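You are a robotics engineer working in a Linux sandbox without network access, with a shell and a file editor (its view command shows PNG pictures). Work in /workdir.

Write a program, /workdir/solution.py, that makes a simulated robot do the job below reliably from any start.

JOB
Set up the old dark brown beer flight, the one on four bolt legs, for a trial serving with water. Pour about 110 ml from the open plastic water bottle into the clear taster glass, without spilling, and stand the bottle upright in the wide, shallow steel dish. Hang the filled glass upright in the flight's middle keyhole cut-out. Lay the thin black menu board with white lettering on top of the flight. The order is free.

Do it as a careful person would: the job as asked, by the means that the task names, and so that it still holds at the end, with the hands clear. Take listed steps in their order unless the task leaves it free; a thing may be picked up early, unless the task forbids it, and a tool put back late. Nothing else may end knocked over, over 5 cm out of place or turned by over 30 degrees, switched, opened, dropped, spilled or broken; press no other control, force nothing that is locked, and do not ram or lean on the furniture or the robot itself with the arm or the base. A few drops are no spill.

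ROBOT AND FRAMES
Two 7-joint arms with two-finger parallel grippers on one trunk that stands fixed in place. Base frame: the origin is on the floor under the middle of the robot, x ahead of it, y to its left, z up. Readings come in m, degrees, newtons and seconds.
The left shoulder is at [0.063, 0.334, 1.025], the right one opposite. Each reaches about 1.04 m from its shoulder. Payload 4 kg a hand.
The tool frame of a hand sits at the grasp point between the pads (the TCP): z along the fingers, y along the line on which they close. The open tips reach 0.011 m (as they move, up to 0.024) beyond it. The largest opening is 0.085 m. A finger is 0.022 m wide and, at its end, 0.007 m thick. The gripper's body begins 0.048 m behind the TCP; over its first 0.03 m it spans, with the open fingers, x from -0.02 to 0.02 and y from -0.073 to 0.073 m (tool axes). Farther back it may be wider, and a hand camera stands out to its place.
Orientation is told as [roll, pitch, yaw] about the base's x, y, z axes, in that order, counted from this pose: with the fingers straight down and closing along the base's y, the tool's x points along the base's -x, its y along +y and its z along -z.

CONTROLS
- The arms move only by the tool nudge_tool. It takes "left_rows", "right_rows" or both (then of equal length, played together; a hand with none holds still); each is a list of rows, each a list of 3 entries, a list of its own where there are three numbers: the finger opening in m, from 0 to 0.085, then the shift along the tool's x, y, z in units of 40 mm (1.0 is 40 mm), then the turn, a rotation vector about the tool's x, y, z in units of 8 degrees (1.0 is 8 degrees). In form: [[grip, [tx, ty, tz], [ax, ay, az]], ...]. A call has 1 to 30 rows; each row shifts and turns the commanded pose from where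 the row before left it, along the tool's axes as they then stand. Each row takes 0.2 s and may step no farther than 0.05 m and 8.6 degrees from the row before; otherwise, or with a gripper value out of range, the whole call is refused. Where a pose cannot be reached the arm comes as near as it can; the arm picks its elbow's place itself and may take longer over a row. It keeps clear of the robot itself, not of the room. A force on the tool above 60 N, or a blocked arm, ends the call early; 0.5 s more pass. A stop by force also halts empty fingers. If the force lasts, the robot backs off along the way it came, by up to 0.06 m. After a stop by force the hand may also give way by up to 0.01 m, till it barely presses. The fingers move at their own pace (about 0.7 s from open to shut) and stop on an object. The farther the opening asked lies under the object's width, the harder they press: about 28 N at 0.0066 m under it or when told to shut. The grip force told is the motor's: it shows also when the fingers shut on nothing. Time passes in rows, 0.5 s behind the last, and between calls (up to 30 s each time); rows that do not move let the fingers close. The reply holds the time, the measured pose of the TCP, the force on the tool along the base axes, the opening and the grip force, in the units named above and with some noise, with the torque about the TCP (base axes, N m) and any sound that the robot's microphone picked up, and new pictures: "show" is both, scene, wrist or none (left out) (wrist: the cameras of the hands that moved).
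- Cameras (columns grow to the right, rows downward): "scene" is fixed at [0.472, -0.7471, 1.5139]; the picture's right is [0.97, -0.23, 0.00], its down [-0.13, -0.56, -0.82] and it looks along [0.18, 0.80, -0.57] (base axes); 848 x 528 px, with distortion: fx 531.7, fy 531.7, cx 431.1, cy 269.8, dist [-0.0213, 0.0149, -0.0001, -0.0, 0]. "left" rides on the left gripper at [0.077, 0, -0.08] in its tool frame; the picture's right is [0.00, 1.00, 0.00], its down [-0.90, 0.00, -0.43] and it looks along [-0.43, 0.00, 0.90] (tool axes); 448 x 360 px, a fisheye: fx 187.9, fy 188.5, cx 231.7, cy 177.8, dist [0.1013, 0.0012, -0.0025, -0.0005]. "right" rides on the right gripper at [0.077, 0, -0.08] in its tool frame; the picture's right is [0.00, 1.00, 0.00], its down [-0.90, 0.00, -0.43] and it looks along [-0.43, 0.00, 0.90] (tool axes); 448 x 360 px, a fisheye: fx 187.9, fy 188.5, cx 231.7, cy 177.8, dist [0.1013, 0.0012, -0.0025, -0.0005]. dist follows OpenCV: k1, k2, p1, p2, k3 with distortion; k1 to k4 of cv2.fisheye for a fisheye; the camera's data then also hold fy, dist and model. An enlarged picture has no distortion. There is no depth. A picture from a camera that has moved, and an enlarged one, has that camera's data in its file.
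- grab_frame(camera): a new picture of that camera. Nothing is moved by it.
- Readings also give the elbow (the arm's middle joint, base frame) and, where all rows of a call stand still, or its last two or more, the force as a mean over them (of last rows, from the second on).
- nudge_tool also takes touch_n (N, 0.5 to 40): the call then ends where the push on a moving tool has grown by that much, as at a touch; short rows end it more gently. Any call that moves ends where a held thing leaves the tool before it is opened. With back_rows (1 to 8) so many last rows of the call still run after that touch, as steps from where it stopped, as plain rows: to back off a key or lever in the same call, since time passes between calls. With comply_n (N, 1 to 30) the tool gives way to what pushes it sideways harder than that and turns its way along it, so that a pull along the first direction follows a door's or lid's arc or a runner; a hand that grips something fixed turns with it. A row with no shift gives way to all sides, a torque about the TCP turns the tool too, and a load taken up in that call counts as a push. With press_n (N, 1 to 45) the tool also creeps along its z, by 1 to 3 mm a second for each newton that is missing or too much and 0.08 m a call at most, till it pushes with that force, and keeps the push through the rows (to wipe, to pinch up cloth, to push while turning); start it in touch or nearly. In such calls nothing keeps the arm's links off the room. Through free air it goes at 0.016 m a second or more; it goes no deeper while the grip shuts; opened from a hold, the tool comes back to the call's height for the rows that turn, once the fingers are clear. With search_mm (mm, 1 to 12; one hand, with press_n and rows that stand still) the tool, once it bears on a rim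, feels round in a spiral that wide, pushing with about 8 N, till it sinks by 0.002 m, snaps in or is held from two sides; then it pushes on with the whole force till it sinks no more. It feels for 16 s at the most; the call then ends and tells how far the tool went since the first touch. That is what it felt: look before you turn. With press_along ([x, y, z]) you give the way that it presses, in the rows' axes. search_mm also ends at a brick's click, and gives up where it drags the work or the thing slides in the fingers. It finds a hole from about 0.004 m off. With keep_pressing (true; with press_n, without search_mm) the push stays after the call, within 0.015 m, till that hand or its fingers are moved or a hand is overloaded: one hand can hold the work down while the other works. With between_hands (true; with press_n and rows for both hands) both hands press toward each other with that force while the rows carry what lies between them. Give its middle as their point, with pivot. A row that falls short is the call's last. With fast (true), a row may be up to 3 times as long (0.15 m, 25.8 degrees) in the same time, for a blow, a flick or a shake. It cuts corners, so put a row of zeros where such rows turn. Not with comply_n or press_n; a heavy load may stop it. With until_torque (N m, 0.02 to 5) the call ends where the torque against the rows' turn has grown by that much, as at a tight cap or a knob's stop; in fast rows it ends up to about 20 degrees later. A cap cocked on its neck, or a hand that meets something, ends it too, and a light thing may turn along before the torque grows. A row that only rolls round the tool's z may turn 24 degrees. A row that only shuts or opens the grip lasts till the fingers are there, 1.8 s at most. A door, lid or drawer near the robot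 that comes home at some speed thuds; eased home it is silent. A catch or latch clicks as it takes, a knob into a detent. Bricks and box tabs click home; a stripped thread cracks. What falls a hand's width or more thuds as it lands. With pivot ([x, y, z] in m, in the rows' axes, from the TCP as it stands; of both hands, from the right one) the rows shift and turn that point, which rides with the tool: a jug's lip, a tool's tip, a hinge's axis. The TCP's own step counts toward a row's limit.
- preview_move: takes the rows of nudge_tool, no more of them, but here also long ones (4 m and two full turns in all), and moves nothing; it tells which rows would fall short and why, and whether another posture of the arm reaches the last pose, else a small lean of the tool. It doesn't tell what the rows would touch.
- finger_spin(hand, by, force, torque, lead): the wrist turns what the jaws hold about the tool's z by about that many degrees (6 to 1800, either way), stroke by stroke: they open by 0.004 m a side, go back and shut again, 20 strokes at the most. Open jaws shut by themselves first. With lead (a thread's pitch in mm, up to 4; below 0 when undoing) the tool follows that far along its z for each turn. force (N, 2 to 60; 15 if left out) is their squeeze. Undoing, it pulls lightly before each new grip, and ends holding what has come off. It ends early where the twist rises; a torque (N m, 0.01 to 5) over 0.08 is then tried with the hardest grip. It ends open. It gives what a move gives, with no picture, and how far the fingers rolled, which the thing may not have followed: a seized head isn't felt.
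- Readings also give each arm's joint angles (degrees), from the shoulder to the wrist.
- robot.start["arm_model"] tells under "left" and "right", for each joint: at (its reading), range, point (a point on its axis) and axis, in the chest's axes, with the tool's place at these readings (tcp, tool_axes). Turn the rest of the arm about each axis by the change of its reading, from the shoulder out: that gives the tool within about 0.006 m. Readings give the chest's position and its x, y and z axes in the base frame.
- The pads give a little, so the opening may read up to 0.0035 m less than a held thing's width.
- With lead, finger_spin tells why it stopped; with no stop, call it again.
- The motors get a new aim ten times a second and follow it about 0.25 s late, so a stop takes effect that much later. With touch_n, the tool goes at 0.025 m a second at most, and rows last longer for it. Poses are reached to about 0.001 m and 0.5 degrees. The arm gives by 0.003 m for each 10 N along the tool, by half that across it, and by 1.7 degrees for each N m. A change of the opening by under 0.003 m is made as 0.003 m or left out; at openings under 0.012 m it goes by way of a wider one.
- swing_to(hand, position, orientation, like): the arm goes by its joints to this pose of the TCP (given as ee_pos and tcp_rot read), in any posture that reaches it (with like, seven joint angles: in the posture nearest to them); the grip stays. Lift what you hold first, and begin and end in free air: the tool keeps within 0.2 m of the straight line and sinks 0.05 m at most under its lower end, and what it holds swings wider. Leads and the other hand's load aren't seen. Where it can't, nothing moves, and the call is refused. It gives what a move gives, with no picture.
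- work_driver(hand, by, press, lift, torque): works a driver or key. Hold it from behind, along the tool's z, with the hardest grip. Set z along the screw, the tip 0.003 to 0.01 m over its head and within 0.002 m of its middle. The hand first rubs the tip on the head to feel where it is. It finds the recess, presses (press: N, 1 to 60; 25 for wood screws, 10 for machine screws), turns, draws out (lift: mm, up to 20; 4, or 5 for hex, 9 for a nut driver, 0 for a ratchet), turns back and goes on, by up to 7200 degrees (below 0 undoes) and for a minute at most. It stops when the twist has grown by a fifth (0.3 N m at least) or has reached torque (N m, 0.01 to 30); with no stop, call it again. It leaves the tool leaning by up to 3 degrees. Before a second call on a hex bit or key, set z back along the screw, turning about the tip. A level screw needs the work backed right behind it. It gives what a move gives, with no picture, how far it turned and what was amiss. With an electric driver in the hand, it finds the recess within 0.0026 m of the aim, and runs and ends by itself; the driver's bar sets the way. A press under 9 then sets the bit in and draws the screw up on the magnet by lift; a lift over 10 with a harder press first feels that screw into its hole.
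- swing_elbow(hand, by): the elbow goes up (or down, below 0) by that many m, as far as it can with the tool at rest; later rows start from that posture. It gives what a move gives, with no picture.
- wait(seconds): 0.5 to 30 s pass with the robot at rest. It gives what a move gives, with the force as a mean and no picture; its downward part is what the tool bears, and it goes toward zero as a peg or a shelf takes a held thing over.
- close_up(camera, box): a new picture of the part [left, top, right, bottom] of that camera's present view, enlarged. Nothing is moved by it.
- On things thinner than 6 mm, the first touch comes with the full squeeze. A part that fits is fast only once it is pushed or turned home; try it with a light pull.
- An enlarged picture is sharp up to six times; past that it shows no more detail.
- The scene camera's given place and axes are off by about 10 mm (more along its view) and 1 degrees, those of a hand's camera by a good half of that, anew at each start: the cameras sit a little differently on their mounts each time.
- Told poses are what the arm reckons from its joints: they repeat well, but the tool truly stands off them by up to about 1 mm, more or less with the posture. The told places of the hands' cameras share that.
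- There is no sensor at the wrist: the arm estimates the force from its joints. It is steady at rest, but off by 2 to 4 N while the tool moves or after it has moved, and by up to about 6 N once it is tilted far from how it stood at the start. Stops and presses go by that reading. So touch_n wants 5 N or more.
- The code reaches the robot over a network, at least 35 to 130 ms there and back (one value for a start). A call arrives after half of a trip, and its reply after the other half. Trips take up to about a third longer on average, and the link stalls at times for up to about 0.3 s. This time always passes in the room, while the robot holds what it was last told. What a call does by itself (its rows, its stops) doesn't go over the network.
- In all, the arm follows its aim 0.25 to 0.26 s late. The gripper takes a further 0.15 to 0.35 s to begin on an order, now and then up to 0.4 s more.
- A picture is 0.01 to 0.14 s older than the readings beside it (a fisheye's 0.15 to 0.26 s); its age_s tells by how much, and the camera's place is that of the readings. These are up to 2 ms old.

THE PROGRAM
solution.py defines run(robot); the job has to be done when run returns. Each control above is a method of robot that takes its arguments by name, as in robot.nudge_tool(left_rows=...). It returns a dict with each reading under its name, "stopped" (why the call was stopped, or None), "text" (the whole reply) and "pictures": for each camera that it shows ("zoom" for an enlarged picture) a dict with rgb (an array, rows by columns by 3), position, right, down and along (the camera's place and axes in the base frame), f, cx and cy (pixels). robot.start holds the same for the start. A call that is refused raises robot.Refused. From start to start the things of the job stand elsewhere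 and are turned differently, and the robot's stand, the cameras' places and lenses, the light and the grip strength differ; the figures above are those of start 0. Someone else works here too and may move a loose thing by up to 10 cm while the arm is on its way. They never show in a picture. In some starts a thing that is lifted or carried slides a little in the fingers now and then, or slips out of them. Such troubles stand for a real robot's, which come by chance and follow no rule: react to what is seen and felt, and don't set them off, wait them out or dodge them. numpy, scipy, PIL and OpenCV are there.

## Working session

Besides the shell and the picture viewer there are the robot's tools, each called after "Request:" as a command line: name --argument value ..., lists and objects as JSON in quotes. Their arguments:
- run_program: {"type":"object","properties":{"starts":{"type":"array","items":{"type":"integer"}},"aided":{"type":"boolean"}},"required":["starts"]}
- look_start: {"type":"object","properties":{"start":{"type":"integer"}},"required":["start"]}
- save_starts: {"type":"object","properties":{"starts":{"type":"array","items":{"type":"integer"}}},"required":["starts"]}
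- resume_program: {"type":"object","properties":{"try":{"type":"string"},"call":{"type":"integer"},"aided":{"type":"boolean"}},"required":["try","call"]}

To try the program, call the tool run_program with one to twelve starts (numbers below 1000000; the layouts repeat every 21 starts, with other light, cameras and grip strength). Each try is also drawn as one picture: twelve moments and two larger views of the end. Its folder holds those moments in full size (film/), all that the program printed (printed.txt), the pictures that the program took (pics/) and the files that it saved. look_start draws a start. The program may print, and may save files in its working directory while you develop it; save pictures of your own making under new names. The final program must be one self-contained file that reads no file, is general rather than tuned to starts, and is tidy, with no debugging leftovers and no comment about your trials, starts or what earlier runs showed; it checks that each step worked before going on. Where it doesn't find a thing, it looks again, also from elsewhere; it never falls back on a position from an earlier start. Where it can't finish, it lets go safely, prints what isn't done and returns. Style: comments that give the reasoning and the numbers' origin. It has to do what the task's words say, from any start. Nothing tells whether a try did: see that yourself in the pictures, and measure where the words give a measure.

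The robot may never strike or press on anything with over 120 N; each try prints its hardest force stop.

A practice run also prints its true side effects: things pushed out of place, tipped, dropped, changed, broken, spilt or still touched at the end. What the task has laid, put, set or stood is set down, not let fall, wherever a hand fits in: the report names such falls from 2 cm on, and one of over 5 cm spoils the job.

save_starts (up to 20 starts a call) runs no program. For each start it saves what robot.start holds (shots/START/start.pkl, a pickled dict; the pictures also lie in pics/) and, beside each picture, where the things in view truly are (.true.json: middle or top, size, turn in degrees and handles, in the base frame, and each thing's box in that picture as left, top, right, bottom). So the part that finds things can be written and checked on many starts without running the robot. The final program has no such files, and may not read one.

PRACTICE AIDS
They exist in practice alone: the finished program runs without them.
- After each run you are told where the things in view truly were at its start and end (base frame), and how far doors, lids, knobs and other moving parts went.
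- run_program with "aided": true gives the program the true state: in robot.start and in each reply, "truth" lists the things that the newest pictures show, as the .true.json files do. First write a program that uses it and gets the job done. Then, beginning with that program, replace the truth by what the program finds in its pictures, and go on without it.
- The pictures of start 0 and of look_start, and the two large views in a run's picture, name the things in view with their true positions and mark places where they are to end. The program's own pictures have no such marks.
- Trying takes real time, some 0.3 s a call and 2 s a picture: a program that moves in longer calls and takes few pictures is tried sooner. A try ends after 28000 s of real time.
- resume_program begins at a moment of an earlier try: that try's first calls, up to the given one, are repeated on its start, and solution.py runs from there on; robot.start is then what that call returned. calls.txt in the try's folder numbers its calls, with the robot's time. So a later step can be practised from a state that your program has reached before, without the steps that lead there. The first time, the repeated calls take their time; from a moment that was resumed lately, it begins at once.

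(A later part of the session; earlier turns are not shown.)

```bash
cd /workdir; cat src/head.txt; sed -n 1,420p src/p4_job.py
```

```text
"""Sets up the old beer flight for a trial serving with water.

The order is free, so the water comes last and no full glass is ever carried: the left hand
lays the menu board on the flight and hangs the empty glass in the middle keyhole. The right
hand fills it there, while the left hand's camera reads the level, and stands the bottle in
the dish.

Things are found by fitting their outlines to the hand cameras' pictures, and every move
is chosen from many candidates with a model of the arms and of what stands on the bench.
Lengths are in m, angles in degrees.
"""



# --------------------------------------------------------------------------
# The water in the glass
# --------------------------------------------------------------------------

class Gauge:
    """Reads the water's height on the glass's inner wall.

    Brightness misleads, as the water bends the plank's edges into level lines. But the
    surface is more teal than the water under it and the empty glass above it.
    """

    HEIGHTS = np.arange(0.008, 0.1, 0.0004)

    def __init__(self, pose, view):
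        self.pose, self.match = pose, match(GLASS, pose[None], [view])[0]
        around = np.r_[-70:71:2, 110:251:2]  # from the camera's side: the near wall, then the far one
        radius = np.interp(self.HEIGHTS, *np.transpose(GLASS.bore))
        facing = azimuth_of(place(view.pose) - place(pose))
        self.wall = place(pose) + circle(radius[:, None], self.HEIGHTS[:, None], facing + around)
        self.inward = np.sign(np.cos(np.radians(around)))  # the surface shows above its near edge, under its far one
        self.before = self.steps(view)

    def steps(self, view):
        """On the unrolled wall: how much more teal it gets toward where the surface would be."""
        teal = view.sample(view.log, view.project(self.wall)) @ [-1, 0.5, 0.5]
        return gaussian_filter(teal, (3, 0), order=(1, 0)) * self.inward

    @staticmethod
    def volume(height):
        """Millilitres in the bore, a cut-off cone, up to a height."""
        floor, a = GLASS.bore[0]
        b = np.interp(height, *np.transpose(GLASS.bore))
        return 1e6 * np.pi / 3 * max(height - floor, 0) * (a * a + a * b + b * b)

    def read(self, view):
        """Millilitres, or None if no waterline shows."""
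        if match(GLASS, self.pose[None], [view])[0] < 0.5 * self.match:
            raise Trouble("the glass has moved")
        steps = self.steps(view)
        line = np.maximum(np.minimum(steps, steps - self.before), 0).mean(1)  # steps that are there, and new
        note('gauge %.1f peak %.1f match %.2f' % (self.volume(self.HEIGHTS[line.argmax()]), (line.max() - np.median(line)) * 1e4, match(GLASS, self.pose[None], [view])[0] / self.match), thing=GLASS, pose=None, views=[view])
        # Grain and drops give up to 0.0006, a waterline 0.0015 or more.
        return self.volume(self.HEIGHTS[line.argmax()]) if line.max() - np.median(line) > 0.0009 else None


# --------------------------------------------------------------------------
# The job
# --------------------------------------------------------------------------

PORTION = 110      # ml
HOVER = 0.31       # m over the bench: a swing may sink 0.05, and the bottle stands 0.213 tall
BENCH_FRONT = 0.4  # m: the bench begins at or before this x
OFFCUT = 0.02      # m: the height of the wood that the menu board lies on
DISH_FLOOR = 0.015
MOVED = 0.13       # m: someone may move a thing by 0.1
WORKPLACE = (0.32, -0.48), (0.97, 0.42)  # the corners of the bench's part that the hands can reach
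MAST = block(frame(-0.05 * X), (0, 0), 0, 2, 0.06)  # it stands on the trunk, between the shoulders
SEAT = frame((FLIGHT.keyhole_x, 0, 0.049))  # the glass in the flight's frame, its taper bearing in the keyhole
THINGS = FLIGHT, DISH, BOTTLE, BOARD, GLASS  # in the order of finding: the glass is the faintest
# How a fallen thing may come to rest: the glass on its side; the board with an edge or an end
# up on its offcut, or with an end up on the glass or the flight.
FALLEN = {GLASS: [TOPPLED_GLASS.rest],
          BOARD: [raised(turn(axis, sign * lean), height) for sign in (1, -1)
                  for axis, lean, height in ((Y, 24, 0.01), (X, 9, 0.015), (X, 28, 0.058))]}
LET_GO = {GLASS: OPEN, BOTTLE: OPEN, BOARD: 0.062}  # the opening that frees each thing
PINCH_OPENING = 0.074  # 12 mm beside each of the board's long edges
LEAST_MATCH = {GLASS: 0.4, BOTTLE: 0.4, DISH: 0.5, BOARD: 0.8, FLIGHT: 0.35}

# The left hand's poses for the first look (position, azimuth, pitch); the right one's are mirrored.
SURVEY = [((0.45, 0.22, 1.22), 20, 72), ((0.65, 0.13, 1.2), -10, 70),
          ((0.53, 0.14, 1.2), -50, 48), ((0.47, 0.14, 1.19), -5, 48)]
PARKED = (0.42, 0.34, 1.22), 0, 65

# The furniture around the flight, in its frame: (x from, to), (y from, to), (foot, top).
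FURNITURE = [((-0.135, 0.22), (0.275, 0.42), (0.25, 0.36)),   # work light
             ((-0.09, 0.09), (-0.67, -0.335), (0, 0.125)),    # oak flight
             ((0.155, 0.45), (-0.3, 0.23), (0, 0.17)),        # toolbox
             ((0.065, 0.1), (-0.33, 0.25), (0, 0.04)),        # rail
             ((0.2, 0.5), (0.3, 0.4), (0, 0.8))]              # side panel

# The bottle's tilt, its lip's height over the glass's rim, and how far the lip stays short of the
# glass's middle. The hand turns on the spot beside the glass, and the lip comes down as fast as the
# bottle's foot swings clear of the plank. The last 8 mm are for the stream, which curves forward.
POUR_PATH = np.array([(0, 0.21, 0.116), (20, 0.19, 0.079), (45, 0.145, 0.04), (60, 0.095, 0.022),
                      (70, 0.057, 0.008), (77, 0.035, 0.008), (83, 0.025, 0.008), (95, 0.025, 0.008)])
READY = 70  # by the bottle's shape, water up to its shoulder starts to run at 73 degrees


class Job:
    def __init__(self, robot):
        self.readings = dict(robot.start)
        self.mounts = np.zeros((2, 6))
        self.left = Arm(robot, "left", self.readings, self.mounts[0])
        self.right = Arm(robot, "right", self.readings, self.mounts[1])
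        self.bench = None
        self.at = {}          # where each thing was last seen at rest
        self.lost = set()     # things that have to be searched for
        self.upset = set()    # things that have slipped out or left their place, and so may have fallen
        self.furniture, self.offcut = [], []
        self.offcut_shifts = 0
        self.slid_from = frame()  # where a fallen board lay before its last slide
        self.water = 0.0
        self.retries = 0      # of the present step

    def other(self, arm):
        return self.right if arm is self.left else self.left

    def choose(self, cost, what):
        """The number of the cheapest candidate. Retries shuffle the near ties, so as to try other ways."""
        note('%s: %d of %d, cost %.1f' % (what, np.isfinite(cost).sum(), len(cost), cost.min()))
        if not np.isfinite(cost.min()):
            raise Blocked(f"there is no clear way to {what}")
        return int((cost + self.retries * np.random.default_rng(self.retries).random(len(cost))).argmin())

    def thing_blocks(self, without=()):
        blocks = []
        for thing, pose in self.at.items():
            if thing in without or thing in (self.left.thing, self.right.thing):
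                continue
            if thing is BOTTLE:  # its body, and its neck
                blocks += [block(pose, (0, 0), 0, 0.16, 0.032), block(pose, (0, 0), 0, thing.height, 0.023)]
            elif is_toppled(pose):
                blocks.append(block(frame(middle_of(thing, pose)), (0, 0), -0.03, 0.04, 0.06))
            elif isinstance(thing, Round):
                blocks.append(block(pose, (0, 0), 0, thing.height, thing.half[0]))
            else:
                blocks.append(block(pose, thing.half, 0, thing.height))
        return blocks

    def room(self, without=()):
        """All that stands in the room."""
        bench = block(frame(self.bench * Z), (0.4, 1), -0.5, 0, middle=(0.7, 0))
        offcut = [] if BOARD in without and self.is_on_offcut(self.at[BOARD]) else self.offcut
        return np.array([bench, MAST] + self.furniture + offcut + self.thing_blocks(without))

    def blocks(self, arm, without=()):
        """All that the arm has to keep clear of."""
        return np.r_[self.room(without), self.other(arm).blocks()]

    def hovering(self, arm, tools, inward=0):
        """Poses over these, high enough to swing; drawn toward the shoulder, they stay in reach."""
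        tools = frame(circle(-inward, 0, azimuth_of(place(tools) - arm.points[0]))) @ tools
        return raised(tools, np.maximum(self.bench + HOVER - place(tools)[..., 2], 0))

    # ---- finding things

    def levels(self, thing):
        """The heights at which a thing's foot can rest."""
        higher = {BOARD: (OFFCUT, FLIGHT.height), BOTTLE: (DISH_FLOOR,), GLASS: (place(SEAT)[2],)}
        return self.bench + np.array([0, *higher.get(thing, ())])

    def is_over(self, pose, support, spot, reach):
        return support in self.at and np.linalg.norm((place(pose) - place(self.at[support] @ spot))[:2]) < reach

    def is_on_offcut(self, board):
        return abs(place(board)[2] - self.bench - OFFCUT) < 0.005 and lean_of(board) < 5

    def plausible(self, thing, pose):
        """The bottle stands higher only in the dish, and the glass only in its keyhole."""
        higher = place(pose)[2] > self.bench + 0.008 and not is_toppled(pose)
        if thing is BOTTLE:
            return higher == self.is_over(pose, DISH, frame(), DISH.half[0])
        if thing is GLASS and higher:
            return self.is_over(pose, FLIGHT, SEAT, 0.015)
        if thing is GLASS:  # keyholes, the bottle and the dish are round too, but it cannot stand inside them
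            core = carried(pose[None], np.array([[0, 0, 0.03, 0.01]]))
            return clearance(core, self.room(without=(GLASS, BOARD))).min() > 0
        return True

    def best_fit(self, thing, views, reach=None):
        """The thing's likeliest pose and its score: anywhere, or within reach of its last place."""
        by_colour = thing in (BOTTLE, BOARD, FLIGHT)
        if thing is FLIGHT and reach:
            # Its colour tells it from the oak flight, but from the side a sheen hides that. And as
            # its keyholes repeat, the places one keyhole to the left and right always have to compete.
            by_colour, reach = False, MOVED
        area = WORKPLACE if reach is None else middle_of(thing, self.at[thing])[:2] + [[-reach], [reach]]
        # It takes views from several sides to tell a thing's height and lean.
        rests = [self.at[thing]] if len(views) == 1 else list(frame(np.outer(self.levels(thing), Z)))
        fallen = len(views) > 1 and thing in self.upset
        if fallen:
            rests += [raised(rest, self.bench) for rest in FALLEN.get(thing, ())]
        found = [(frame((*np.mean(area, 0), self.bench)), 0)]
        for rest in rests:
            shape = TOPPLED_GLASS if thing is GLASS and is_toppled(rest) else thing
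            fits = search(shape, views, *area, rest, lambda pose: self.plausible(thing, pose), by_colour)
            found += fits
            if fallen and thing is BOARD and fits:  # it may lean any way, but more freedom also fits chance better
                pose, score = refine(BOARD, best_of(fits)[0], views, range(6), steps=(0.008, 0.004, 0.002, 0.001))
                found += [(pose, score / 1.12)] if lean_of(pose) > 3 else []
        pose, score = best_of(found)
        note('detect %s at %.3f: %.2f / %.2f' % (thing.name, place(pose)[2], score, max([0] + [s for p, s in found if gap(p, pose)[0] > 0.006])), thing=thing, pose=pose, views=views)
        return pose, score

    def record(self, thing, pose):
        """Notes a sure sighting."""
        self.at[thing] = pose
        self.lost.discard(thing)
        if thing is BOARD and not self.offcut and self.is_on_offcut(pose):
            self.offcut = [block(pose, (0.02, 0.1), -OFFCUT, 0)]
        if thing is FLIGHT and not self.furniture:
            self.furniture = [block(pose, (np.ptp(x) / 2, np.ptp(y) / 2), *z, middle=(np.mean(x), np.mean(y)))
                              for x, y, z in FURNITURE]

    def survey(self):
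        """Both hands look over the bench from above everything on it; on a retry from farther back."""
        arms = self.left, self.right
        for arm in arms:
            arm.set_opening(OPEN)
        views, tools = [arm.look((100, 80, 364, 300)) for arm in arms], [arm.pose for arm in arms]
        for number, ((x, y, z), azimuth, pitch) in enumerate(SURVEY):
            for arm in arms:
                goal = aimed((x - 0.015 * (self.retries % 5), arm.sign * y, z), arm.sign * azimuth, pitch)
                if number == 0:  # elbow up and camera ahead, which leaves the wrist room to roll
                    arm.swing(goal, (10, 0, 0, 80, 10, 85, -45))
                else:
                    arm.go(goal)
            views += [arm.look((100, 20, 364, 240)) for arm in arms]
        self.bench = calibrate(views, tools, self.mounts)
        note('bench %.4f' % self.bench, mounts=self.mounts)
        self.lost = set(THINGS)
        for thing in THINGS:
            self.at[thing], score = self.best_fit(thing, views)
            if score > LEAST_MATCH[thing]:
                self.record(thing, self.at[thing])

    def lookouts(self, thing):
        """Tool poses high over the bench from which the camera has the thing in view, and their costs."""
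        middle = place(self.at[thing])[:2]
        azimuth, pitch, back = combinations(range(-120, 121, 20), (30, 45, 60), (0.1, 0.18, 0.26))
        tools = aimed(np.r_[middle, self.bench + HOVER] - circle(back, 0, azimuth), azimuth, pitch)
        sight = apply(inverse(tools @ self.left.camera), np.array([[*middle, self.bench + thing.height]]))[:, 0]
        # The fingers fill the picture's lower part, so the thing is best 10 degrees above its middle.
        above = np.degrees(np.arctan2(-sight[:, 1], sight[:, 2]))
        return tools, ((above - 10) / 12) ** 2 + 3 * back

    def sight_lines(self, tools, thing, points):
        """Thin spheres from each tool's camera to the thing's points: eight before each, three from it on."""
        eyes = place(tools @ self.left.camera)[:, None, None]
        lines = eyes + np.linspace(0.2, 1.2, 11)[:, None] * (apply(self.at[thing], points)[:, None] - eyes)
        return np.concatenate([lines, np.full(lines.shape[:3] + (1,), 0.008)], 3)

    def find(self, thing):
        """Looks for a lost thing around its last place, with a free hand.

        In one view chance edges can pass for a clear thing, so it takes three from different sides.
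        """
        arm = self.left if self.left.thing is None else self.right
        self.park(self.other(arm))
        self.withdraw(arm)
        tools, cost = self.lookouts(thing)
        blocks = self.blocks(arm)
        lines = self.sight_lines(tools, thing, circle(0.07, thing.height / 2, np.arange(0, 360, 45)))
        cost += 6 * (clearance(lines[:, :, :8], self.blocks(arm, without=(thing,))).min(2) < 0).mean(1)
        near, wide = [], []
        for _ in range(5):
            joints, swing = arm.rate_swing(tools, blocks)
            best = self.choose(cost + swing, f"look for the {thing.name}")
            arm.swing(tools[best], joints[best])
            near.append(arm.look(arm.box_around(thing, self.at[thing], MOVED)))
            wide.append(arm.look())
            cost += 6 * (gap(tools @ arm.camera, tools[best] @ arm.camera)[0] < 0.17)
            if len(near) >= 3:
                pose, score = self.best_fit(thing, near, MOVED)
                if score > LEAST_MATCH[thing]:
                    self.record(thing, pose)
                    return
        self.at[thing] = self.best_fit(thing, wide)[0]  # only a guess, around which the next search begins
        raise Trouble(f"the {thing.name} does not show from any side")

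    def look_again(self, thing, arm):
        """Takes a close look at a thing and gives its fit. If it is no longer where it was, the step starts over."""
        before = self.at[thing]
        view = arm.look(arm.box_around(thing, before, 0.025))
        pose, score = self.best_fit(thing, [view], 0.025)
        if isinstance(thing, Round) and not is_toppled(pose):
            pose, score = settle(thing, pose, view)
        standing = raised(pose, place(before)[2] - place(pose)[2])
        distance, angle = gap(before, standing)
        note('again %s %.2f moved %.1f lift %.1f' % (thing.name, score, distance * 1e3, (place(pose) - place(before))[2] * 1e3))
        if score < LEAST_MATCH[thing] or distance > 0.01 or angle > 6:
            self.lost.add(thing)
            self.upset.add(thing)
            raise Trouble(f"the {thing.name} is no longer where it was")
        self.record(thing, standing)
        return pose

    # ---- taking and putting

    def withdraw(self, arm):
        """Takes a hand up to where it can swing: back along its fingers, then up and, if need be, in or aside."""
        if place(arm.aim)[2] > self.bench + HOVER - 0.005:
            return
        backs = (0, 0.04, 0.08, 0.12) if arm.thing is None else (0,)
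        back, inward, aside = combinations(backs, (0, 0.07, 0.14), (0, 0.15, 0.3))
        away = backed(arm.aim, back)
        up = frame(np.outer(arm.sign * aside, Y)) @ self.hovering(arm, away, inward)
        for blocks in (self.blocks(arm), self.room()):  # at a pinch, the robot keeps its arms apart by itself
            cost = arm.rate_route([(up, arm.body(), blocks)], 10 * (back + inward + 2 * aside), away)[0]
            if np.isfinite(cost.min()):
                break
            note('withdraw blocked')
        else:  # with something close all round, the way the hand came is the safest
            cost = 200 * (inward + aside - back)
        best = self.choose(cost, "withdraw the hand")
        note('withdraw back %.2f inward %.2f aside %.2f' % (back[best], inward[best], aside[best]))
        arm.go(away[best], up[best])

    def park(self, arm):
        """Puts an empty hand out of the other one's way, with a step aside first if the swing needs it."""
        position, azimuth, pitch = PARKED
        goal = aimed(np.multiply(position, (1, arm.sign, 1)), azimuth, pitch)
        if arm.thing is not None or gap(arm.aim, goal)[0] < 0.01:
            return
        self.withdraw(arm)
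        shifts = combinations((0, -0.1, 0.1), arm.sign * np.array([0, 0.1, 0.2]), (0, 0.08)).T
        asides, blocks = frame(shifts) @ arm.aim, self.blocks(arm)
        cost, ((_, postures),) = arm.rate_route([(asides, arm.body(), blocks)], 10 * np.linalg.norm(shifts, axis=1))
        joints, swing = arm.rate_swing(np.broadcast_to(goal, asides.shape), blocks, postures[-1])
        best = self.choose(cost + swing, "park the hand")
        if best:
            arm.go(asides[best])
        arm.swing(goal, joints[best])

    def approach(self, arm, thing, grips, cost, stops, opening, goal):
        """Brings the hand to the best of the grips (tool poses in the thing's frame), and gives that one.

        On its way in, the hand stops at the given distances to look again. From the grip
        there has to be a clear way on to where the thing has the goal's pose.
        """
        if self.other(arm).thing is not None:  # that hand will be needed for its camera
            self.put_aside(self.other(arm))
        self.park(self.other(arm))
        self.withdraw(arm)
        inward = np.repeat((0, 0.14), len(grips))
        grips, cost = np.r_[grips, grips], np.r_[cost, cost + 3]
        tools, hand = self.at[thing] @ grips, hand_spheres(opening)
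        near = backed(tools, stops[0])
        hover = self.hovering(arm, near, inward)
        everything, others = self.blocks(arm), self.blocks(arm, without=(thing,))
        joints, swing = arm.rate_swing(hover, everything)
        legs = [(near, hand, everything), (backed(tools, 0.005), hand, others), (goal @ grips, hand, others)]
        best = self.choose(arm.rate_route(legs, cost + swing, hover, joints)[0], f"reach the {thing.name}")
        note('grip az %.0f pitch %.0f joints %s' % (azimuth_of(tools[best][:3, 2]), lean_of(tools[best]) - 90, joints[best].round()))
        arm.swing(hover[best], joints[best])
        arm.opening = opening
        lift = 0.018 if thing is GLASS else 0  # keeps the tips over its rim till a look has shown where that is
        for back in stops:
            arm.go(raised(backed(self.at[thing] @ grips[best], back), lift))
            self.look_again(thing, arm)
        arm.go(self.at[thing] @ grips[best], pace=(0.015, 4))
        return grips[best]

    def take(self, arm, thing, grips, cost, stops, opening):
        """Picks a thing up by the best of the grips."""
        grip = self.approach(arm, thing, grips, cost, stops, opening, raised(self.at[thing], 0.1))
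        width = 2 * float(BOARD.half[0] if thing is BOARD else thing.radius(place(grip)[2]))
        arm.set_opening(width - 0.015)  # from 0.0066 m under the width on, the grip is the hardest
        note('width %.4f force %.1f' % (arm.width, self.readings[arm.side + '_grasp_force']))
        if abs(arm.width - width) > 0.006:
            arm.set_opening(opening)
            self.lost.add(thing)
            self.upset.add(thing)
            raise Trouble(f"the fingers did not close on the {thing.name}")
        arm.thing, arm.grip, arm.slipped = thing, grip, False
        arm.go(raised(arm.aim, 0.03), pace=(0.008, 4))
        self.check_grip(arm)

    def check_grip(self, arm, watcher=None):
        """Makes sure that the thing is still held; with both cameras, also measures how it has slid."""
        thing, pose = arm.thing, arm.pose @ inverse(arm.grip)
        if not arm.holding:
            raise Trouble(f"the {thing.name} has slipped out of the fingers")
        if watcher is None or thing is BOARD:  # the board has 5 mm of pad under it, so it holds or it drops
            return
        views = [hand.look(hand.box_around(thing, pose, 0.012)) for hand in (arm, watcher)]
        seen = (held_bottle if thing is BOTTLE else held_glass)(arm.pose, pose, views)
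        note('in hand %s %s width %.4f' % (thing.name, 'NOT SEEN' if seen is None else 'shift %s turn %.1f' % ((place(inverse(inverse(seen) @ arm.pose) @ arm.grip) * 1000).round(1), gap(pose, seen)[1]), arm.width), thing=thing, pose=seen, views=views, tool=arm.pose, grip=arm.grip)
        if seen is not None:
            ends = np.outer((0, thing.height), Z)
            slide = np.linalg.norm(place(inverse(seen) @ arm.pose) - place(arm.grip))
            if np.linalg.norm(apply(seen, ends) - apply(pose, ends), axis=1).max() > 0.002:  # the fit's own error
                arm.grip = inverse(seen) @ arm.pose
            if slide > 0.008:  # the hand's way has to be planned anew
                raise Trouble(f"the {thing.name} has slid by {slide:.3f} m in the fingers")

    def post_watcher(self, arm, cost, tracks, busy, spots, spot_cost, target, points):
        """Picks one of the arm's routes, and sends the free hand to watch a target from the best spot.

        The spot has to be clear of the whole route, and see the target's points while the
        arm is on the legs that busy names. Gives the route's number.
        """
        watcher = self.other(arm)
        self.withdraw(watcher)
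        hover, blocks = self.hovering(watcher, spots), self.blocks(watcher)
        joints, swing = watcher.rate_swing(hover, blocks)
        self.choose(swing, f"watch the {target.name}")
        descent = [(spots, watcher.body(), blocks)]
        spot_cost, ((_, postures),) = watcher.rate_route(descent, spot_cost + swing, hover, joints)
        watchers = np.concatenate([carried(spots, watcher.body()), watcher.link_spheres(postures[-1])], 1)
        lines = self.sight_lines(spots, target, points)
        hidden = clearance(lines[:, :, :8], self.room(without=(target,))).min(2) < 0
        totals = np.full((len(cost), len(spots)), np.inf)
        for route in np.argsort(cost)[:min(10, np.isfinite(cost).sum())]:
            swept = [arm.blocks(ways[::-2, route], postures[::-2, route]) for ways, postures in tracks]
            working = [arm.blocks(ways[-1:, route], postures[-1:, route]) for ways, postures in tracks[busy]]
            covered = hidden | (clearance(lines, np.concatenate(working)).min(2) < 0)
            room = clearance(watchers, np.concatenate(swept)) - 0.01
            totals[route] = cost[route] + spot_cost + crowding(room) + 12 * covered.mean(1)
        route, spot = np.unravel_index(self.choose(totals.ravel(), f"watch the {target.name}"), totals.shape)
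        note('route cost %.1f; watch az %.0f pitch %.0f at %s cost %.1f' % (cost[route], azimuth_of(spots[spot][:3, 2]), lean_of(spots[spot]) - 90, place(spots[spot]).round(2), spot_cost[spot]))
        watcher.swing(hover[spot], joints[spot])
        watcher.go(spots[spot])
        self.look_again(target, watcher)
        return route

    def carry(self, arm, spots, cost, over, leave):
        """Brings the held thing to a height over the best of the spots (poses of the thing).
```

```bash
cd /workdir; sed -n 420,840p src/p4_job.py
```

```text
        """Brings the held thing to a height over the best of the spots (poses of the thing).

        Gives that spot's number, and the tracks from there down and away again.
        """
        self.park(self.other(arm))
        spot, level, swerve = combinations(range(len(spots)), (0.07, 0.145, 0.25), (0, -0.12, 0.12))
        spot = spot.astype(int)
        goals, heights = spots[spot] @ arm.grip, place(spots[spot])[:, 2] - self.bench
        height = place(arm.aim @ inverse(arm.grip))[2] - self.bench
        start = raised(arm.aim, np.maximum(level - height, 0))
        end = raised(goals, np.maximum(level - heights, over))
        middle = blend(start, end, [0.5])[0]
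        middle[:, :3, 3] += circle(swerve, 0, azimuth_of(place(end) - place(start)) + 90)
        body, blocks = arm.body(), self.blocks(arm)
        # The thing may begin inside the dish or a keyhole, so on the way up only the hand is checked.
        legs = [(start, hand_spheres(arm.width), blocks)]
        legs += [(way, body, blocks) for way in (middle, end, raised(goals, over))]
        legs += [(raised(way, 0.008), hand_spheres(LET_GO[arm.thing]), blocks) for way in (goals, backed(goals, leave))]
        cost, tracks = arm.rate_route(legs, cost[spot] + 12 * level + 15 * abs(swerve))
        best = self.choose(cost, f"put the {arm.thing.name} down")
        note('put spot %d level %.2f swerve %.2f az %.0f lean %.0f' % (spot[best], level[best], swerve[best], azimuth_of(goals[best][:3, 2]), lean_of(spots[spot[best]])))
        arm.go(start[best], *([middle[best]] if swerve[best] else []), end[best], raised(goals[best], over))
        return spot[best], [(ways[:, [best]], postures[:, [best]]) for ways, postures in tracks[3:]]

    def lower(self, arm, spot, sink, leave):
        """Lowers the thing till it touches or has gone sink past the spot, opens, and backs away."""
        goal, height = spot @ arm.grip, 0.016
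        arm.go(raised(goal, height), pace=(0.008, 3))
        for _ in range(2):  # the force reading drifts by 4 N, so an early touch has to come twice
            # At 1.5 mm a row the stop, which acts 0.25 s late, lets the push grow by 6 N more at most.
            heights = np.linspace(height, -sink, 2 + int((height + sink) / 0.0015))[1:]
            arm.follow(raised(goal, heights), touch_n=7)
            height = place(arm.aim)[2] - place(goal)[2]
            note('down: aim %.4f real %.4f force %s' % (height, place(arm.pose)[2] - place(goal)[2], self.readings[arm.side + '_contact_force']))
            if height < 0.005:
                break
        self.check_grip(arm)
        self.release(arm)
        arm.go(backed(arm.aim, leave), pace=(0.015, 4))

    def release(self, arm):
        """Opens the hand, and takes what it held to stand right under it till a look tells better."""
        thing, pose = arm.thing, arm.pose @ inverse(arm.grip)
        x, y, z = place(pose)
        rests = frame([(x, y, level) for level in self.levels(thing)]) @ turn(Z, azimuth_of(pose[:3, 0]))
        under = [rest for rest in rests[1:] if place(rest)[2] < z + 0.01 and self.plausible(thing, rest)]
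        self.at[thing] = under[-1] if under else rests[0]
        if thing is GLASS and is_toppled(pose):
            self.at[thing] = frame((x, y, self.bench)) @ turn(Z, azimuth_of(pose[:3, 2])) @ TOPPLED_GLASS.rest
        arm.thing = arm.grip = None
        arm.set_opening(LET_GO[thing])

    def put(self, arm, support, spots, cost, over, sink, leave):
        """Sets the held thing down at the best of the spots (its poses in the support's frame).

        The holding hand's camera is half blind, so the other hand looks at the support and
        the thing before it goes down.
        """
        thing, watcher = arm.thing, self.other(arm)
        best, tracks = self.carry(arm, self.at[support] @ spots, cost, over, leave)
        edge = circle(1, 0, np.arange(0, 360, 45)) * [*support.half, 0] + support.height * Z
        self.post_watcher(arm, np.zeros(1), tracks, slice(1), *self.lookouts(support), support, edge)
        self.check_grip(arm, watcher)
        spot = self.at[support] @ spots[best]
        arm.go(*raised(spot @ arm.grip, [over, 0.016]), pace=(0.008, 3))
        self.check_grip(arm, watcher)
        self.lower(arm, spot, sink, leave)
        self.look_again(thing, arm)
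        self.park(watcher)

    def put_aside(self, arm):
        """Sets the held thing down where it was taken, or on the bench near there."""
        taken = self.at[arm.thing]
        rests, cost = turn(Z, [azimuth_of(taken[:3, 0])]), np.zeros(1)
        if is_toppled(taken):  # upright if the grip allows that; else crosswise in the open, for a better grip
            rests = np.r_[turn(Z, np.arange(-180, 180, 30)), turn(Z, [-90, 90]) @ TOPPLED_GLASS.rest]
            cost = np.r_[np.zeros(12), 20, 20]
        x, y, rest = combinations((0, -0.08, 0.08, -0.16), (0, 0.08, -0.08), range(len(rests)))
        spots = frame(np.c_[x, y, 0 * x] + [*place(taken)[:2], self.bench]) @ rests[rest.astype(int)]
        spare = clearance(carried(spots, skin(arm.thing)), self.room()[1:]).min(1)  # from all but the bench
        cost = cost[rest.astype(int)] + 30 * np.hypot(x, y) + 150 * np.maximum(0.06 - spare, 0)
        cost[(spare < 0.008) | (place(spots)[:, 0] < BENCH_FRONT + 0.06)] = np.inf
        spots, cost = np.r_[spots, taken[None]], np.r_[cost, 40 if is_toppled(taken) else -1]
        best, _ = self.carry(arm, spots, cost, over=0.03, leave=0.06)
        self.lower(arm, spots[best], sink=0.005, leave=0.06)

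    # ---- the menu board

    def board_covers_keyhole(self):
        x, y, z = place(inverse(self.at[BOARD]) @ self.at[FLIGHT] @ frame((FLIGHT.keyhole_x, 0, FLIGHT.height)))
        beside = np.linalg.norm(np.maximum(np.abs([x, y]) - BOARD.half, 0))
        return abs(z) < 0.02 and beside < FLIGHT.keyhole_radius + 0.003

    def board_is_laid(self):
        """It lies level on the flight and leaves the middle keyhole free."""
        x, y, z = apply(inverse(self.at[FLIGHT]) @ self.at[BOARD], BOARD.rim[:, 0]).T
        on_top = abs(z - FLIGHT.height).max() < 0.008 and abs(x).max() < 0.09 and abs(y).max() < 0.15
        return on_top and not self.board_covers_keyhole()

    def pinches(self, board):
        """Grips on the long edges of a board that lies at this pose, and their costs."""
        # The hand leans along the board, which keeps its camera over it and its wrist low.
        side, lean, offset = combinations((1, -1), (12, 25), (0, 0.03, -0.03))
        # The tips are sent 5 mm past the board on its offcut. Where it lies flat, they are sent
        # 8 mm, so that their corners bear on the ground with about 20 N and catch its 2 mm edges.
        depth = 0.005 if self.is_on_offcut(board) else 0.008
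        reach = fingertip(2 * BOARD.half[0]) * np.cos(np.radians(lean)) + 0.011 * np.sin(np.radians(lean))
        grips = aimed(np.c_[0 * side, side * offset, reach - depth], -90 * side, 90 - lean)
        return grips, (25 - lean) / 5 + (0.03 - offset) / 0.03

    def free_place(self, board):
        """Where to slide a fallen board, so that it lies flat with room for a pinch."""
        x, y, twist = combinations(np.linspace(-0.09, 0.09, 19), np.linspace(-0.12, 0.12, 7), range(-45, 46, 15))
        goals = frame(np.c_[x, y, 0 * x] + [*place(board)[:2], self.bench])
        goals = goals @ turn(Z, azimuth_of(board[:3, 1]) - 90 + twist)
        others = self.room(without=(BOARD,))[1:]  # all but the bench
        hands = [carried(goals @ grip, hand_spheres(PINCH_OPENING)) for grip in self.pinches(goals[0])[0]]
        cost = np.min([crowding(clearance(hand, others)) for hand in hands], 0) + 30 * np.hypot(x, y) + abs(twist) / 10
        # It has to stay on the bench, and its lower half must not cross the offcut.
        lower = np.r_[np.clip(-10 * board[2, :2], -1, 1) * BOARD.half / 2, 0, 0.005]
        way = carried(blend(board, goals, np.linspace(0.3, 1, 8)), lower[None])
        moving = np.concatenate([carried(goals, skin(BOARD) + [0, 0, 0, 0.006]), *way], 1)
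        on_bench = (place(goals)[:, 0] > BENCH_FRONT + 0.04) & (place(goals)[:, 1] < WORKPLACE[1][1] - 0.1)
        cost[(clearance(moving, others).min(1) < 0) | ~on_bench] = np.inf
        return goals[self.choose(cost, "slide the menu board")]

    def drag(self, spots, goal):
        """Presses two fingertips on the best of the spots, and moves them as from the board's pose to the goal.

        The spots are poses in the board's frame, with z out of the surface and y from tip to tip.
        """
        arm, board, opening = self.left, self.at[BOARD], 0.06
        spot, azimuth, pitch = combinations(range(len(spots)), (0, 180), (30, 45, 60, 80))
        spots = spots[spot.astype(int)]
        touches = spots @ aimed((0, 0, 0), azimuth, pitch) @ frame((0.009, 0, -fingertip(opening)))  # by their corners
        cost = abs(pitch - 60) / 15 + 500 * (place(board @ spots)[:, 2] - self.bench)
        touch = self.approach(arm, BOARD, touches, cost, (0.12, 0.05), opening, raised(goal, 0.005))
        shares = np.r_[np.zeros(6), np.linspace(0, 1, 24)]  # the still rows let the push build up
        arm.follow(blend(arm.aim, goal @ touch, shares), press_n=10, press_along=(-arm.aim[2, :3]).tolist())
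        note('slid: at %s force %s' % (place(arm.pose @ inverse(touch)).round(4), self.readings['left_contact_force']))
        arm.set_opening(PINCH_OPENING)
        arm.follow(backed(arm.aim, [0.01, 0.02, 0.03, 0.04]))
        arm.aim = arm.pose  # the push has moved the commanded pose, which shows again in free air
        self.lost.add(BOARD)

    def free_board(self):
        """Works a fallen board toward where it can be pinched."""
        board = self.at[BOARD]
        top = frame((*place(board)[:2], self.bench + OFFCUT)) @ turn(Z, azimuth_of(board[:3, 1]) - 90)
        across = (self.offcut[0][:2] - place(board)[:2]) @ top[:2, 0] if self.offcut else np.inf
        # Fingertips just run down a board that leans on the offcut's edge, and they may skid on a flat one.
        skids = abs(board[2, 0]) > 0.25 or gap(board, self.slid_from)[0] < 0.006
        if skids and abs(across) < 0.075 and self.offcut_shifts < 3:
            # Then the offcut is drawn away from it by 12 mm. Three times that still leaves it in its place.
            away = np.sign(across) * top[:3, 0]
            spots = frame(np.outer(max(abs(across), 0.04) + np.array([0, 0.01]), away)) @ top
            note('slide offcut across %.3f' % across)
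            self.drag(inverse(board) @ spots, frame(0.012 * away) @ board)
            self.offcut[0][:2] += 0.012 * away[:2]
            self.offcut_shifts += 1
        else:
            goal = self.free_place(board)
            note('slide from %s lean %.0f to %s az %.0f' % (place(board).round(3), lean_of(board), place(goal).round(3), azimuth_of(goal[:3, 0])))
            self.drag(frame(combinations((0, -0.015, 0.015), (0, -0.05, 0.05), (BOARD.height,)).T), goal)
            self.slid_from, self.at[BOARD] = board, goal

    def lay_board(self):
        """Pinches the board by its long edges and lays it on the strip behind the keyholes."""
        arm, width = self.left, 2 * BOARD.half[0]
        if arm.thing is None:
            if self.board_is_laid():
                return
            try:
                self.take(arm, BOARD, *self.pinches(self.at[BOARD]), stops=(0.12, 0.05), opening=PINCH_OPENING)
            except Blocked:
                if BOARD in self.upset and not self.is_on_offcut(self.at[BOARD]):
                    self.free_board()
                raise
        # To reach far, the hand has to tip forward. Then the near finger comes down on the
        # flight first, and the board settles from there: by 0.02 m at 30 degrees.
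        half_turn, tip = combinations((0, 180), range(0, 33, 4))
        spots = frame(0.034 * X) @ turn(Y, -tip) @ turn(Z, half_turn)
        fingers = carried(spots @ arm.grip, hand_spheres(width))
        lowest = np.minimum((fingers[..., 2] - fingers[..., 3]).min(1), apply(spots, BOARD.rim[:, 0])[..., 2].min(1))
        spots = raised(spots, FLIGHT.height + 0.001 - lowest)
        self.put(arm, FLIGHT, spots, tip / 3, over=0.025, sink=0, leave=0.04)
        if not self.board_is_laid():
            raise Trouble("the menu board does not lie where it should")

    # ---- the bottle

    def take_bottle(self):
        # The pads lie just under the shoulder, high enough to pass over the flights beside it.
        azimuth, pitch, height = combinations(range(-45, 91, 7), (20, 30), (0.105, 0.122))
        grips = frame(axes=self.at[BOTTLE][:3, :3].T) @ aimed(np.outer(height, Z), azimuth, pitch)
        cost = (pitch - 20) / 5 + (height - 0.105) * 40 + (azimuth / 60) ** 2
        self.take(self.right, BOTTLE, grips, cost, stops=(0.16, 0.1, 0.06), opening=OPEN)

    def pouring(self, tilt, heading, hand):
        """The tool's pose with the bottle tilted toward a heading; hand is the fingers' azimuth from it."""
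        grip = self.right.grip
        height, short = (np.interp(tilt, POUR_PATH[:, 0], column) for column in POUR_PATH.T[1:])
        lip = frame((-short, 0, GLASS.height + height))
        bottle = lip @ turn(Y, tilt) @ frame((-0.011, 0, -BOTTLE.height))
        spin = turn(Z, hand - azimuth_of(np.cross(Z, grip[:3, 1])))
        return frame(place(self.at[GLASS])) @ turn(Z, heading) @ bottle @ spin @ grip

    def pour(self):
        """The right hand pours into the hanging glass, and the left one watches the level."""
        arm, watcher = self.right, self.left
        self.hang_glass()  # nothing to do, unless a look has shown it elsewhere
        if self.water > PORTION - 8:
            return
        if arm.thing is not None and place(arm.grip)[2] > 0.138:  # it has slid till the pads are on its shoulder
            self.put_aside(arm)
        if arm.thing is None:
            self.take_bottle()
        # The bottle tips mostly by a roll of the wrist, so the pads bear its weight by their shape.
        heading, hand = combinations(range(-180, 180, 15), (-85, -70, -55, 55, 70, 85))
        route = [self.pouring(tilt, heading, hand) for tilt in POUR_PATH[:, 0]]
        lifted = raised(arm.aim, place(route[0][0])[2] - place(arm.aim)[2])
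        body, room = arm.body(), self.room()
        cost, tracks = arm.rate_route([(way, body, room) for way in [lifted] + route], 2.0 * (abs(hand) < 60))
        self.choose(cost, "pour")
        # From 0.2 m away and 30 degrees above, the whole waterline shows under the rim.
        azimuth, back, height = combinations(range(-40, 41, 10), (0.15, 0.19), (0.08, 0.1, 0.14))
        spots = self.at[FLIGHT] @ SEAT @ aimed(circle(-back, height, azimuth), azimuth, 20)
        spot_cost = 20 * (abs(height - 0.1) + back - 0.15) + (azimuth / 15) ** 2
        wall = circle(0.018, 0.075, np.arange(0, 360, 45))
        best = self.post_watcher(arm, cost, tracks, slice(-3, None), spots, spot_cost, GLASS, wall)
        way = heading[best], hand[best]
        note('pour heading %.0f hand %.0f' % way)
        arm.go(lifted, self.pouring(0, *way))
        try:
            for start, end in ((0, 45), (45, READY), (READY, READY)):
                self.check_grip(arm, watcher)
                glass = self.look_again(GLASS, watcher)
                self.tip(way, start, end)
            self.dose(way, glass)
        finally:
            if arm.holding:
                self.tip(way, lean_of(arm.aim @ inverse(arm.grip)), 0)

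    def tip(self, way, start, end):
        """Tilts the bottle along the pouring path, easing in and out at 3 degrees a row at most."""
        shares = np.linspace(0, 1, 2 + int(abs(end - start) / 2))[1:]
        self.right.go(self.pouring(start, *way))
        self.right.trace([self.pouring(tilt, *way) for tilt in start + (end - start) * shares ** 2 * (3 - 2 * shares)])

    def dose(self, way, glass):
        """Tilts on in small steps while the left hand's camera, which sees the glass at that pose, reads the level."""
        arm, watcher = self.right, self.left
        box = watcher.box_around(GLASS, glass, 0.004)
        gauge = Gauge(glass, watcher.look(box))
        tilt = READY

        def measure():
            volume = gauge.read(watcher.look(box))
            self.water = self.water if volume is None else volume
            note('t %.2f tilt %.2f real %.2f water %.1f' % (self.readings['t'], tilt, lean_of(arm.pose @ inverse(arm.grip)), self.water))
            return self.readings["t"], self.water

        for _ in range(4):  # the pour, and top-ups if it falls short
            record = [measure()]
            try:
                while True:
                    record.append(measure())
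                    # The water sloshes by about 3 ml, so a line is laid through the last readings.
                    times, volumes = np.transpose(record[-4:])
                    flow, water = np.polyfit(times - times[-1], volumes, 1) if len(times) > 2 else (0, volumes[-1])
                    # From a picture to the end of the stream 0.5 s pass, and the next picture is 0.8 s away.
                    # A level that seems to sink is misread: then it is measured at rest.
                    if water + (0.5 + 0.4) * flow > PORTION or volumes[-1] < volumes[-2] - 10:
                        break
                    # At 89 degrees the bottle holds about 150 ml; if none has come by then, more tilt won't do.
                    if tilt >= (89 if self.water < 2 else POUR_PATH[-1, 0]):
                        raise Trouble("no more water arrives in the glass")
                    # A degree lets out 22 ml, which takes some seconds. The stream is let thin out
                    # to 2 ml/s toward the end, where a late stop then adds little.
                    wanted = 2 + (PORTION - water) / 10
                    tilt += np.clip((wanted - flow) / 12, 0, 1)
                    arm.trace([self.pouring(tilt, *way)])
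                    self.check_grip(arm)
            finally:  # whatever ends the pour, the stream is cut at once
                arm.trace([self.pouring(tilt - back, *way) for back in (4, 7)])
            arm.call("wait", seconds=2)
            measure()
            if self.water > PORTION - 5:
                return
            tilt -= 1
            self.tip(way, tilt - 6, tilt)

    def bottle_is_in_dish(self):
        return self.is_over(self.at[BOTTLE], DISH, frame(), 0.035)

    def stand_bottle(self):
        arm = self.right
        if arm.thing is None:
            if self.bottle_is_in_dish():
                return
            self.take_bottle()
        azimuth = np.arange(-45, 136, 10)
        spots = frame(DISH_FLOOR * Z) @ turn(Z, azimuth - azimuth_of(arm.grip[:3, 2]))
        cost = abs(azimuth - azimuth_of(arm.aim[:3, 2])) / 90
        self.put(arm, DISH, spots, cost, over=0.065, sink=0.005, leave=0.08)
        if not self.bottle_is_in_dish():
            raise Trouble("the bottle does not stand in the dish")

    # ---- the glass

    def glass_is_hung(self):
        return np.linalg.norm(place(self.at[GLASS]) - place(self.at[FLIGHT] @ SEAT)) < 0.012

    def stand_glass_up(self):
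        """Takes the toppled glass wherever along it there is room, and stands it on the bench."""
        if self.left.thing is None:
            roll, pitch, height = combinations(range(-30, 31, 15), range(-37, 41, 8), (0.04, 0.06, 0.08))
            grips = aimed(np.outer(height, Z), roll, pitch)  # its own x points down, so these come from above
            wrist = height + 0.3 * np.sin(np.radians(pitch))  # its height over the bench once the glass stands
            cost = abs(roll) / 15 + 50 * abs(height - 0.07) + 12 * (wrist < 0.12)
            self.take(self.left, GLASS, grips, cost, stops=(0.12, 0.06), opening=OPEN)
        self.put_aside(self.left)
        if is_toppled(self.at[GLASS]):
            raise Trouble("the glass still lies on its side")

    def hang_glass(self):
        """Holds the glass just under its rim and lowers it into the keyhole from above."""
        arm, sunk = self.left, FLIGHT.height - place(SEAT)[2]
        if is_toppled(self.at[GLASS]):
            self.stand_glass_up()
        if arm.thing is None:
            if self.glass_is_hung():
                return
            if self.board_covers_keyhole():
                raise Trouble("the menu board covers the keyhole")
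            azimuth, pitch = combinations(range(-120, 76, 10), (25, 35, 45))
            # As low as it can be with the fingertips 7 mm over the plank when the glass hangs.
            below = 0.011 * np.cos(np.radians(pitch)) + fingertip(0.064) * np.sin(np.radians(pitch))
            grips = frame(axes=self.at[GLASS][:3, :3].T) @ aimed(np.outer(sunk + 0.007 + below, Z), azimuth, pitch)
            cost = abs(pitch - 30) / 10 + ((azimuth + 20) / 70) ** 2
            self.take(arm, GLASS, grips, cost, stops=(0.12, 0.06), opening=OPEN)
        azimuth = np.arange(-80, 41, 10)
        spots = SEAT @ turn(Z, azimuth - azimuth_of(arm.grip[:3, 2]))
        cost = abs(azimuth - azimuth_of(arm.aim[:3, 2])) / 90
        self.put(arm, FLIGHT, spots, cost, over=sunk + 0.03, sink=0.002, leave=0.08)
        if not self.glass_is_hung():
            raise Trouble("the glass does not hang in the middle keyhole")

    # ---- the whole

    def recover(self):
        """After a trouble: notices what has slipped out, and looks for what is lost."""
        for arm in (self.left, self.right):
            if arm.thing is not None and not arm.holding:
                self.lost.add(arm.thing)
                self.upset.add(arm.thing)
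                self.release(arm)
        if self.retries in (4, 8) and self.bench is not None:  # start afresh, with a new look and a new grip
            self.free_hands()
            for arm in (self.left, self.right):
                self.park(arm)
            self.survey()
        for thing in THINGS:
            if thing in self.lost:
                self.find(thing)

    def attempt(self, what, *parts):
        """Each step begins from what is held and seen, so after a trouble it can simply be run again."""
        for self.retries in range(12):
            try:
                for part in parts:
                    part()
                return True
            except (Trouble, ValueError) as trouble:  # a ValueError is a fit that had nothing to work on
                print(f"Trouble while trying to {what}: {trouble}.")
        return False

    def free_hands(self):
        for arm in (self.left, self.right):
            if arm.holding:
                self.put_aside(arm)
            elif arm.thing is not None:
                self.release(arm)
        if self.bench is not None:  # before that is known, the hands have not come down
            for arm in (self.left, self.right):
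                self.withdraw(arm)

    def let_go(self):
        """The last resort where no clear place is found: straight down, till the thing rests on something."""
        for arm in (self.left, self.right):
            if arm.holding:
                arm.follow(raised(arm.aim, -np.arange(0, place(arm.aim)[2] - self.bench, 0.003)), touch_n=10)
                self.release(arm)

    def get_clear(self):
        return self.attempt("free the hands", self.free_hands) or self.attempt("let go", self.let_go, self.free_hands)

    def run(self):
        """The board goes first, as the hand that lays it passes over the keyholes."""
        look, hang, pour = "look over the bench", "hang the glass", "pour the water"
        steps = [(look, self.survey, None), ("lay the menu board on the flight", self.lay_board, look),
                 (hang, self.hang_glass, look), (pour, self.pour, hang),
                 ("stand the bottle in the dish", self.stand_bottle, pour)]
        undone = [what for what, _, _ in steps]
        for what, step, needed in 2 * steps:  # in a second round, what was in the way may have gone
            if what in undone and needed not in undone:
                if self.attempt(what, self.recover, step):
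                    undone.remove(what)
                elif not self.get_clear():
                    break
        if not self.get_clear():
            undone.append("free the hands")
        print("Not done: " + "; ".join(undone) + "." if undone else f"Done, with {self.water:.0f} ml in the glass.")


def run(robot):
    Job(robot).run()
```

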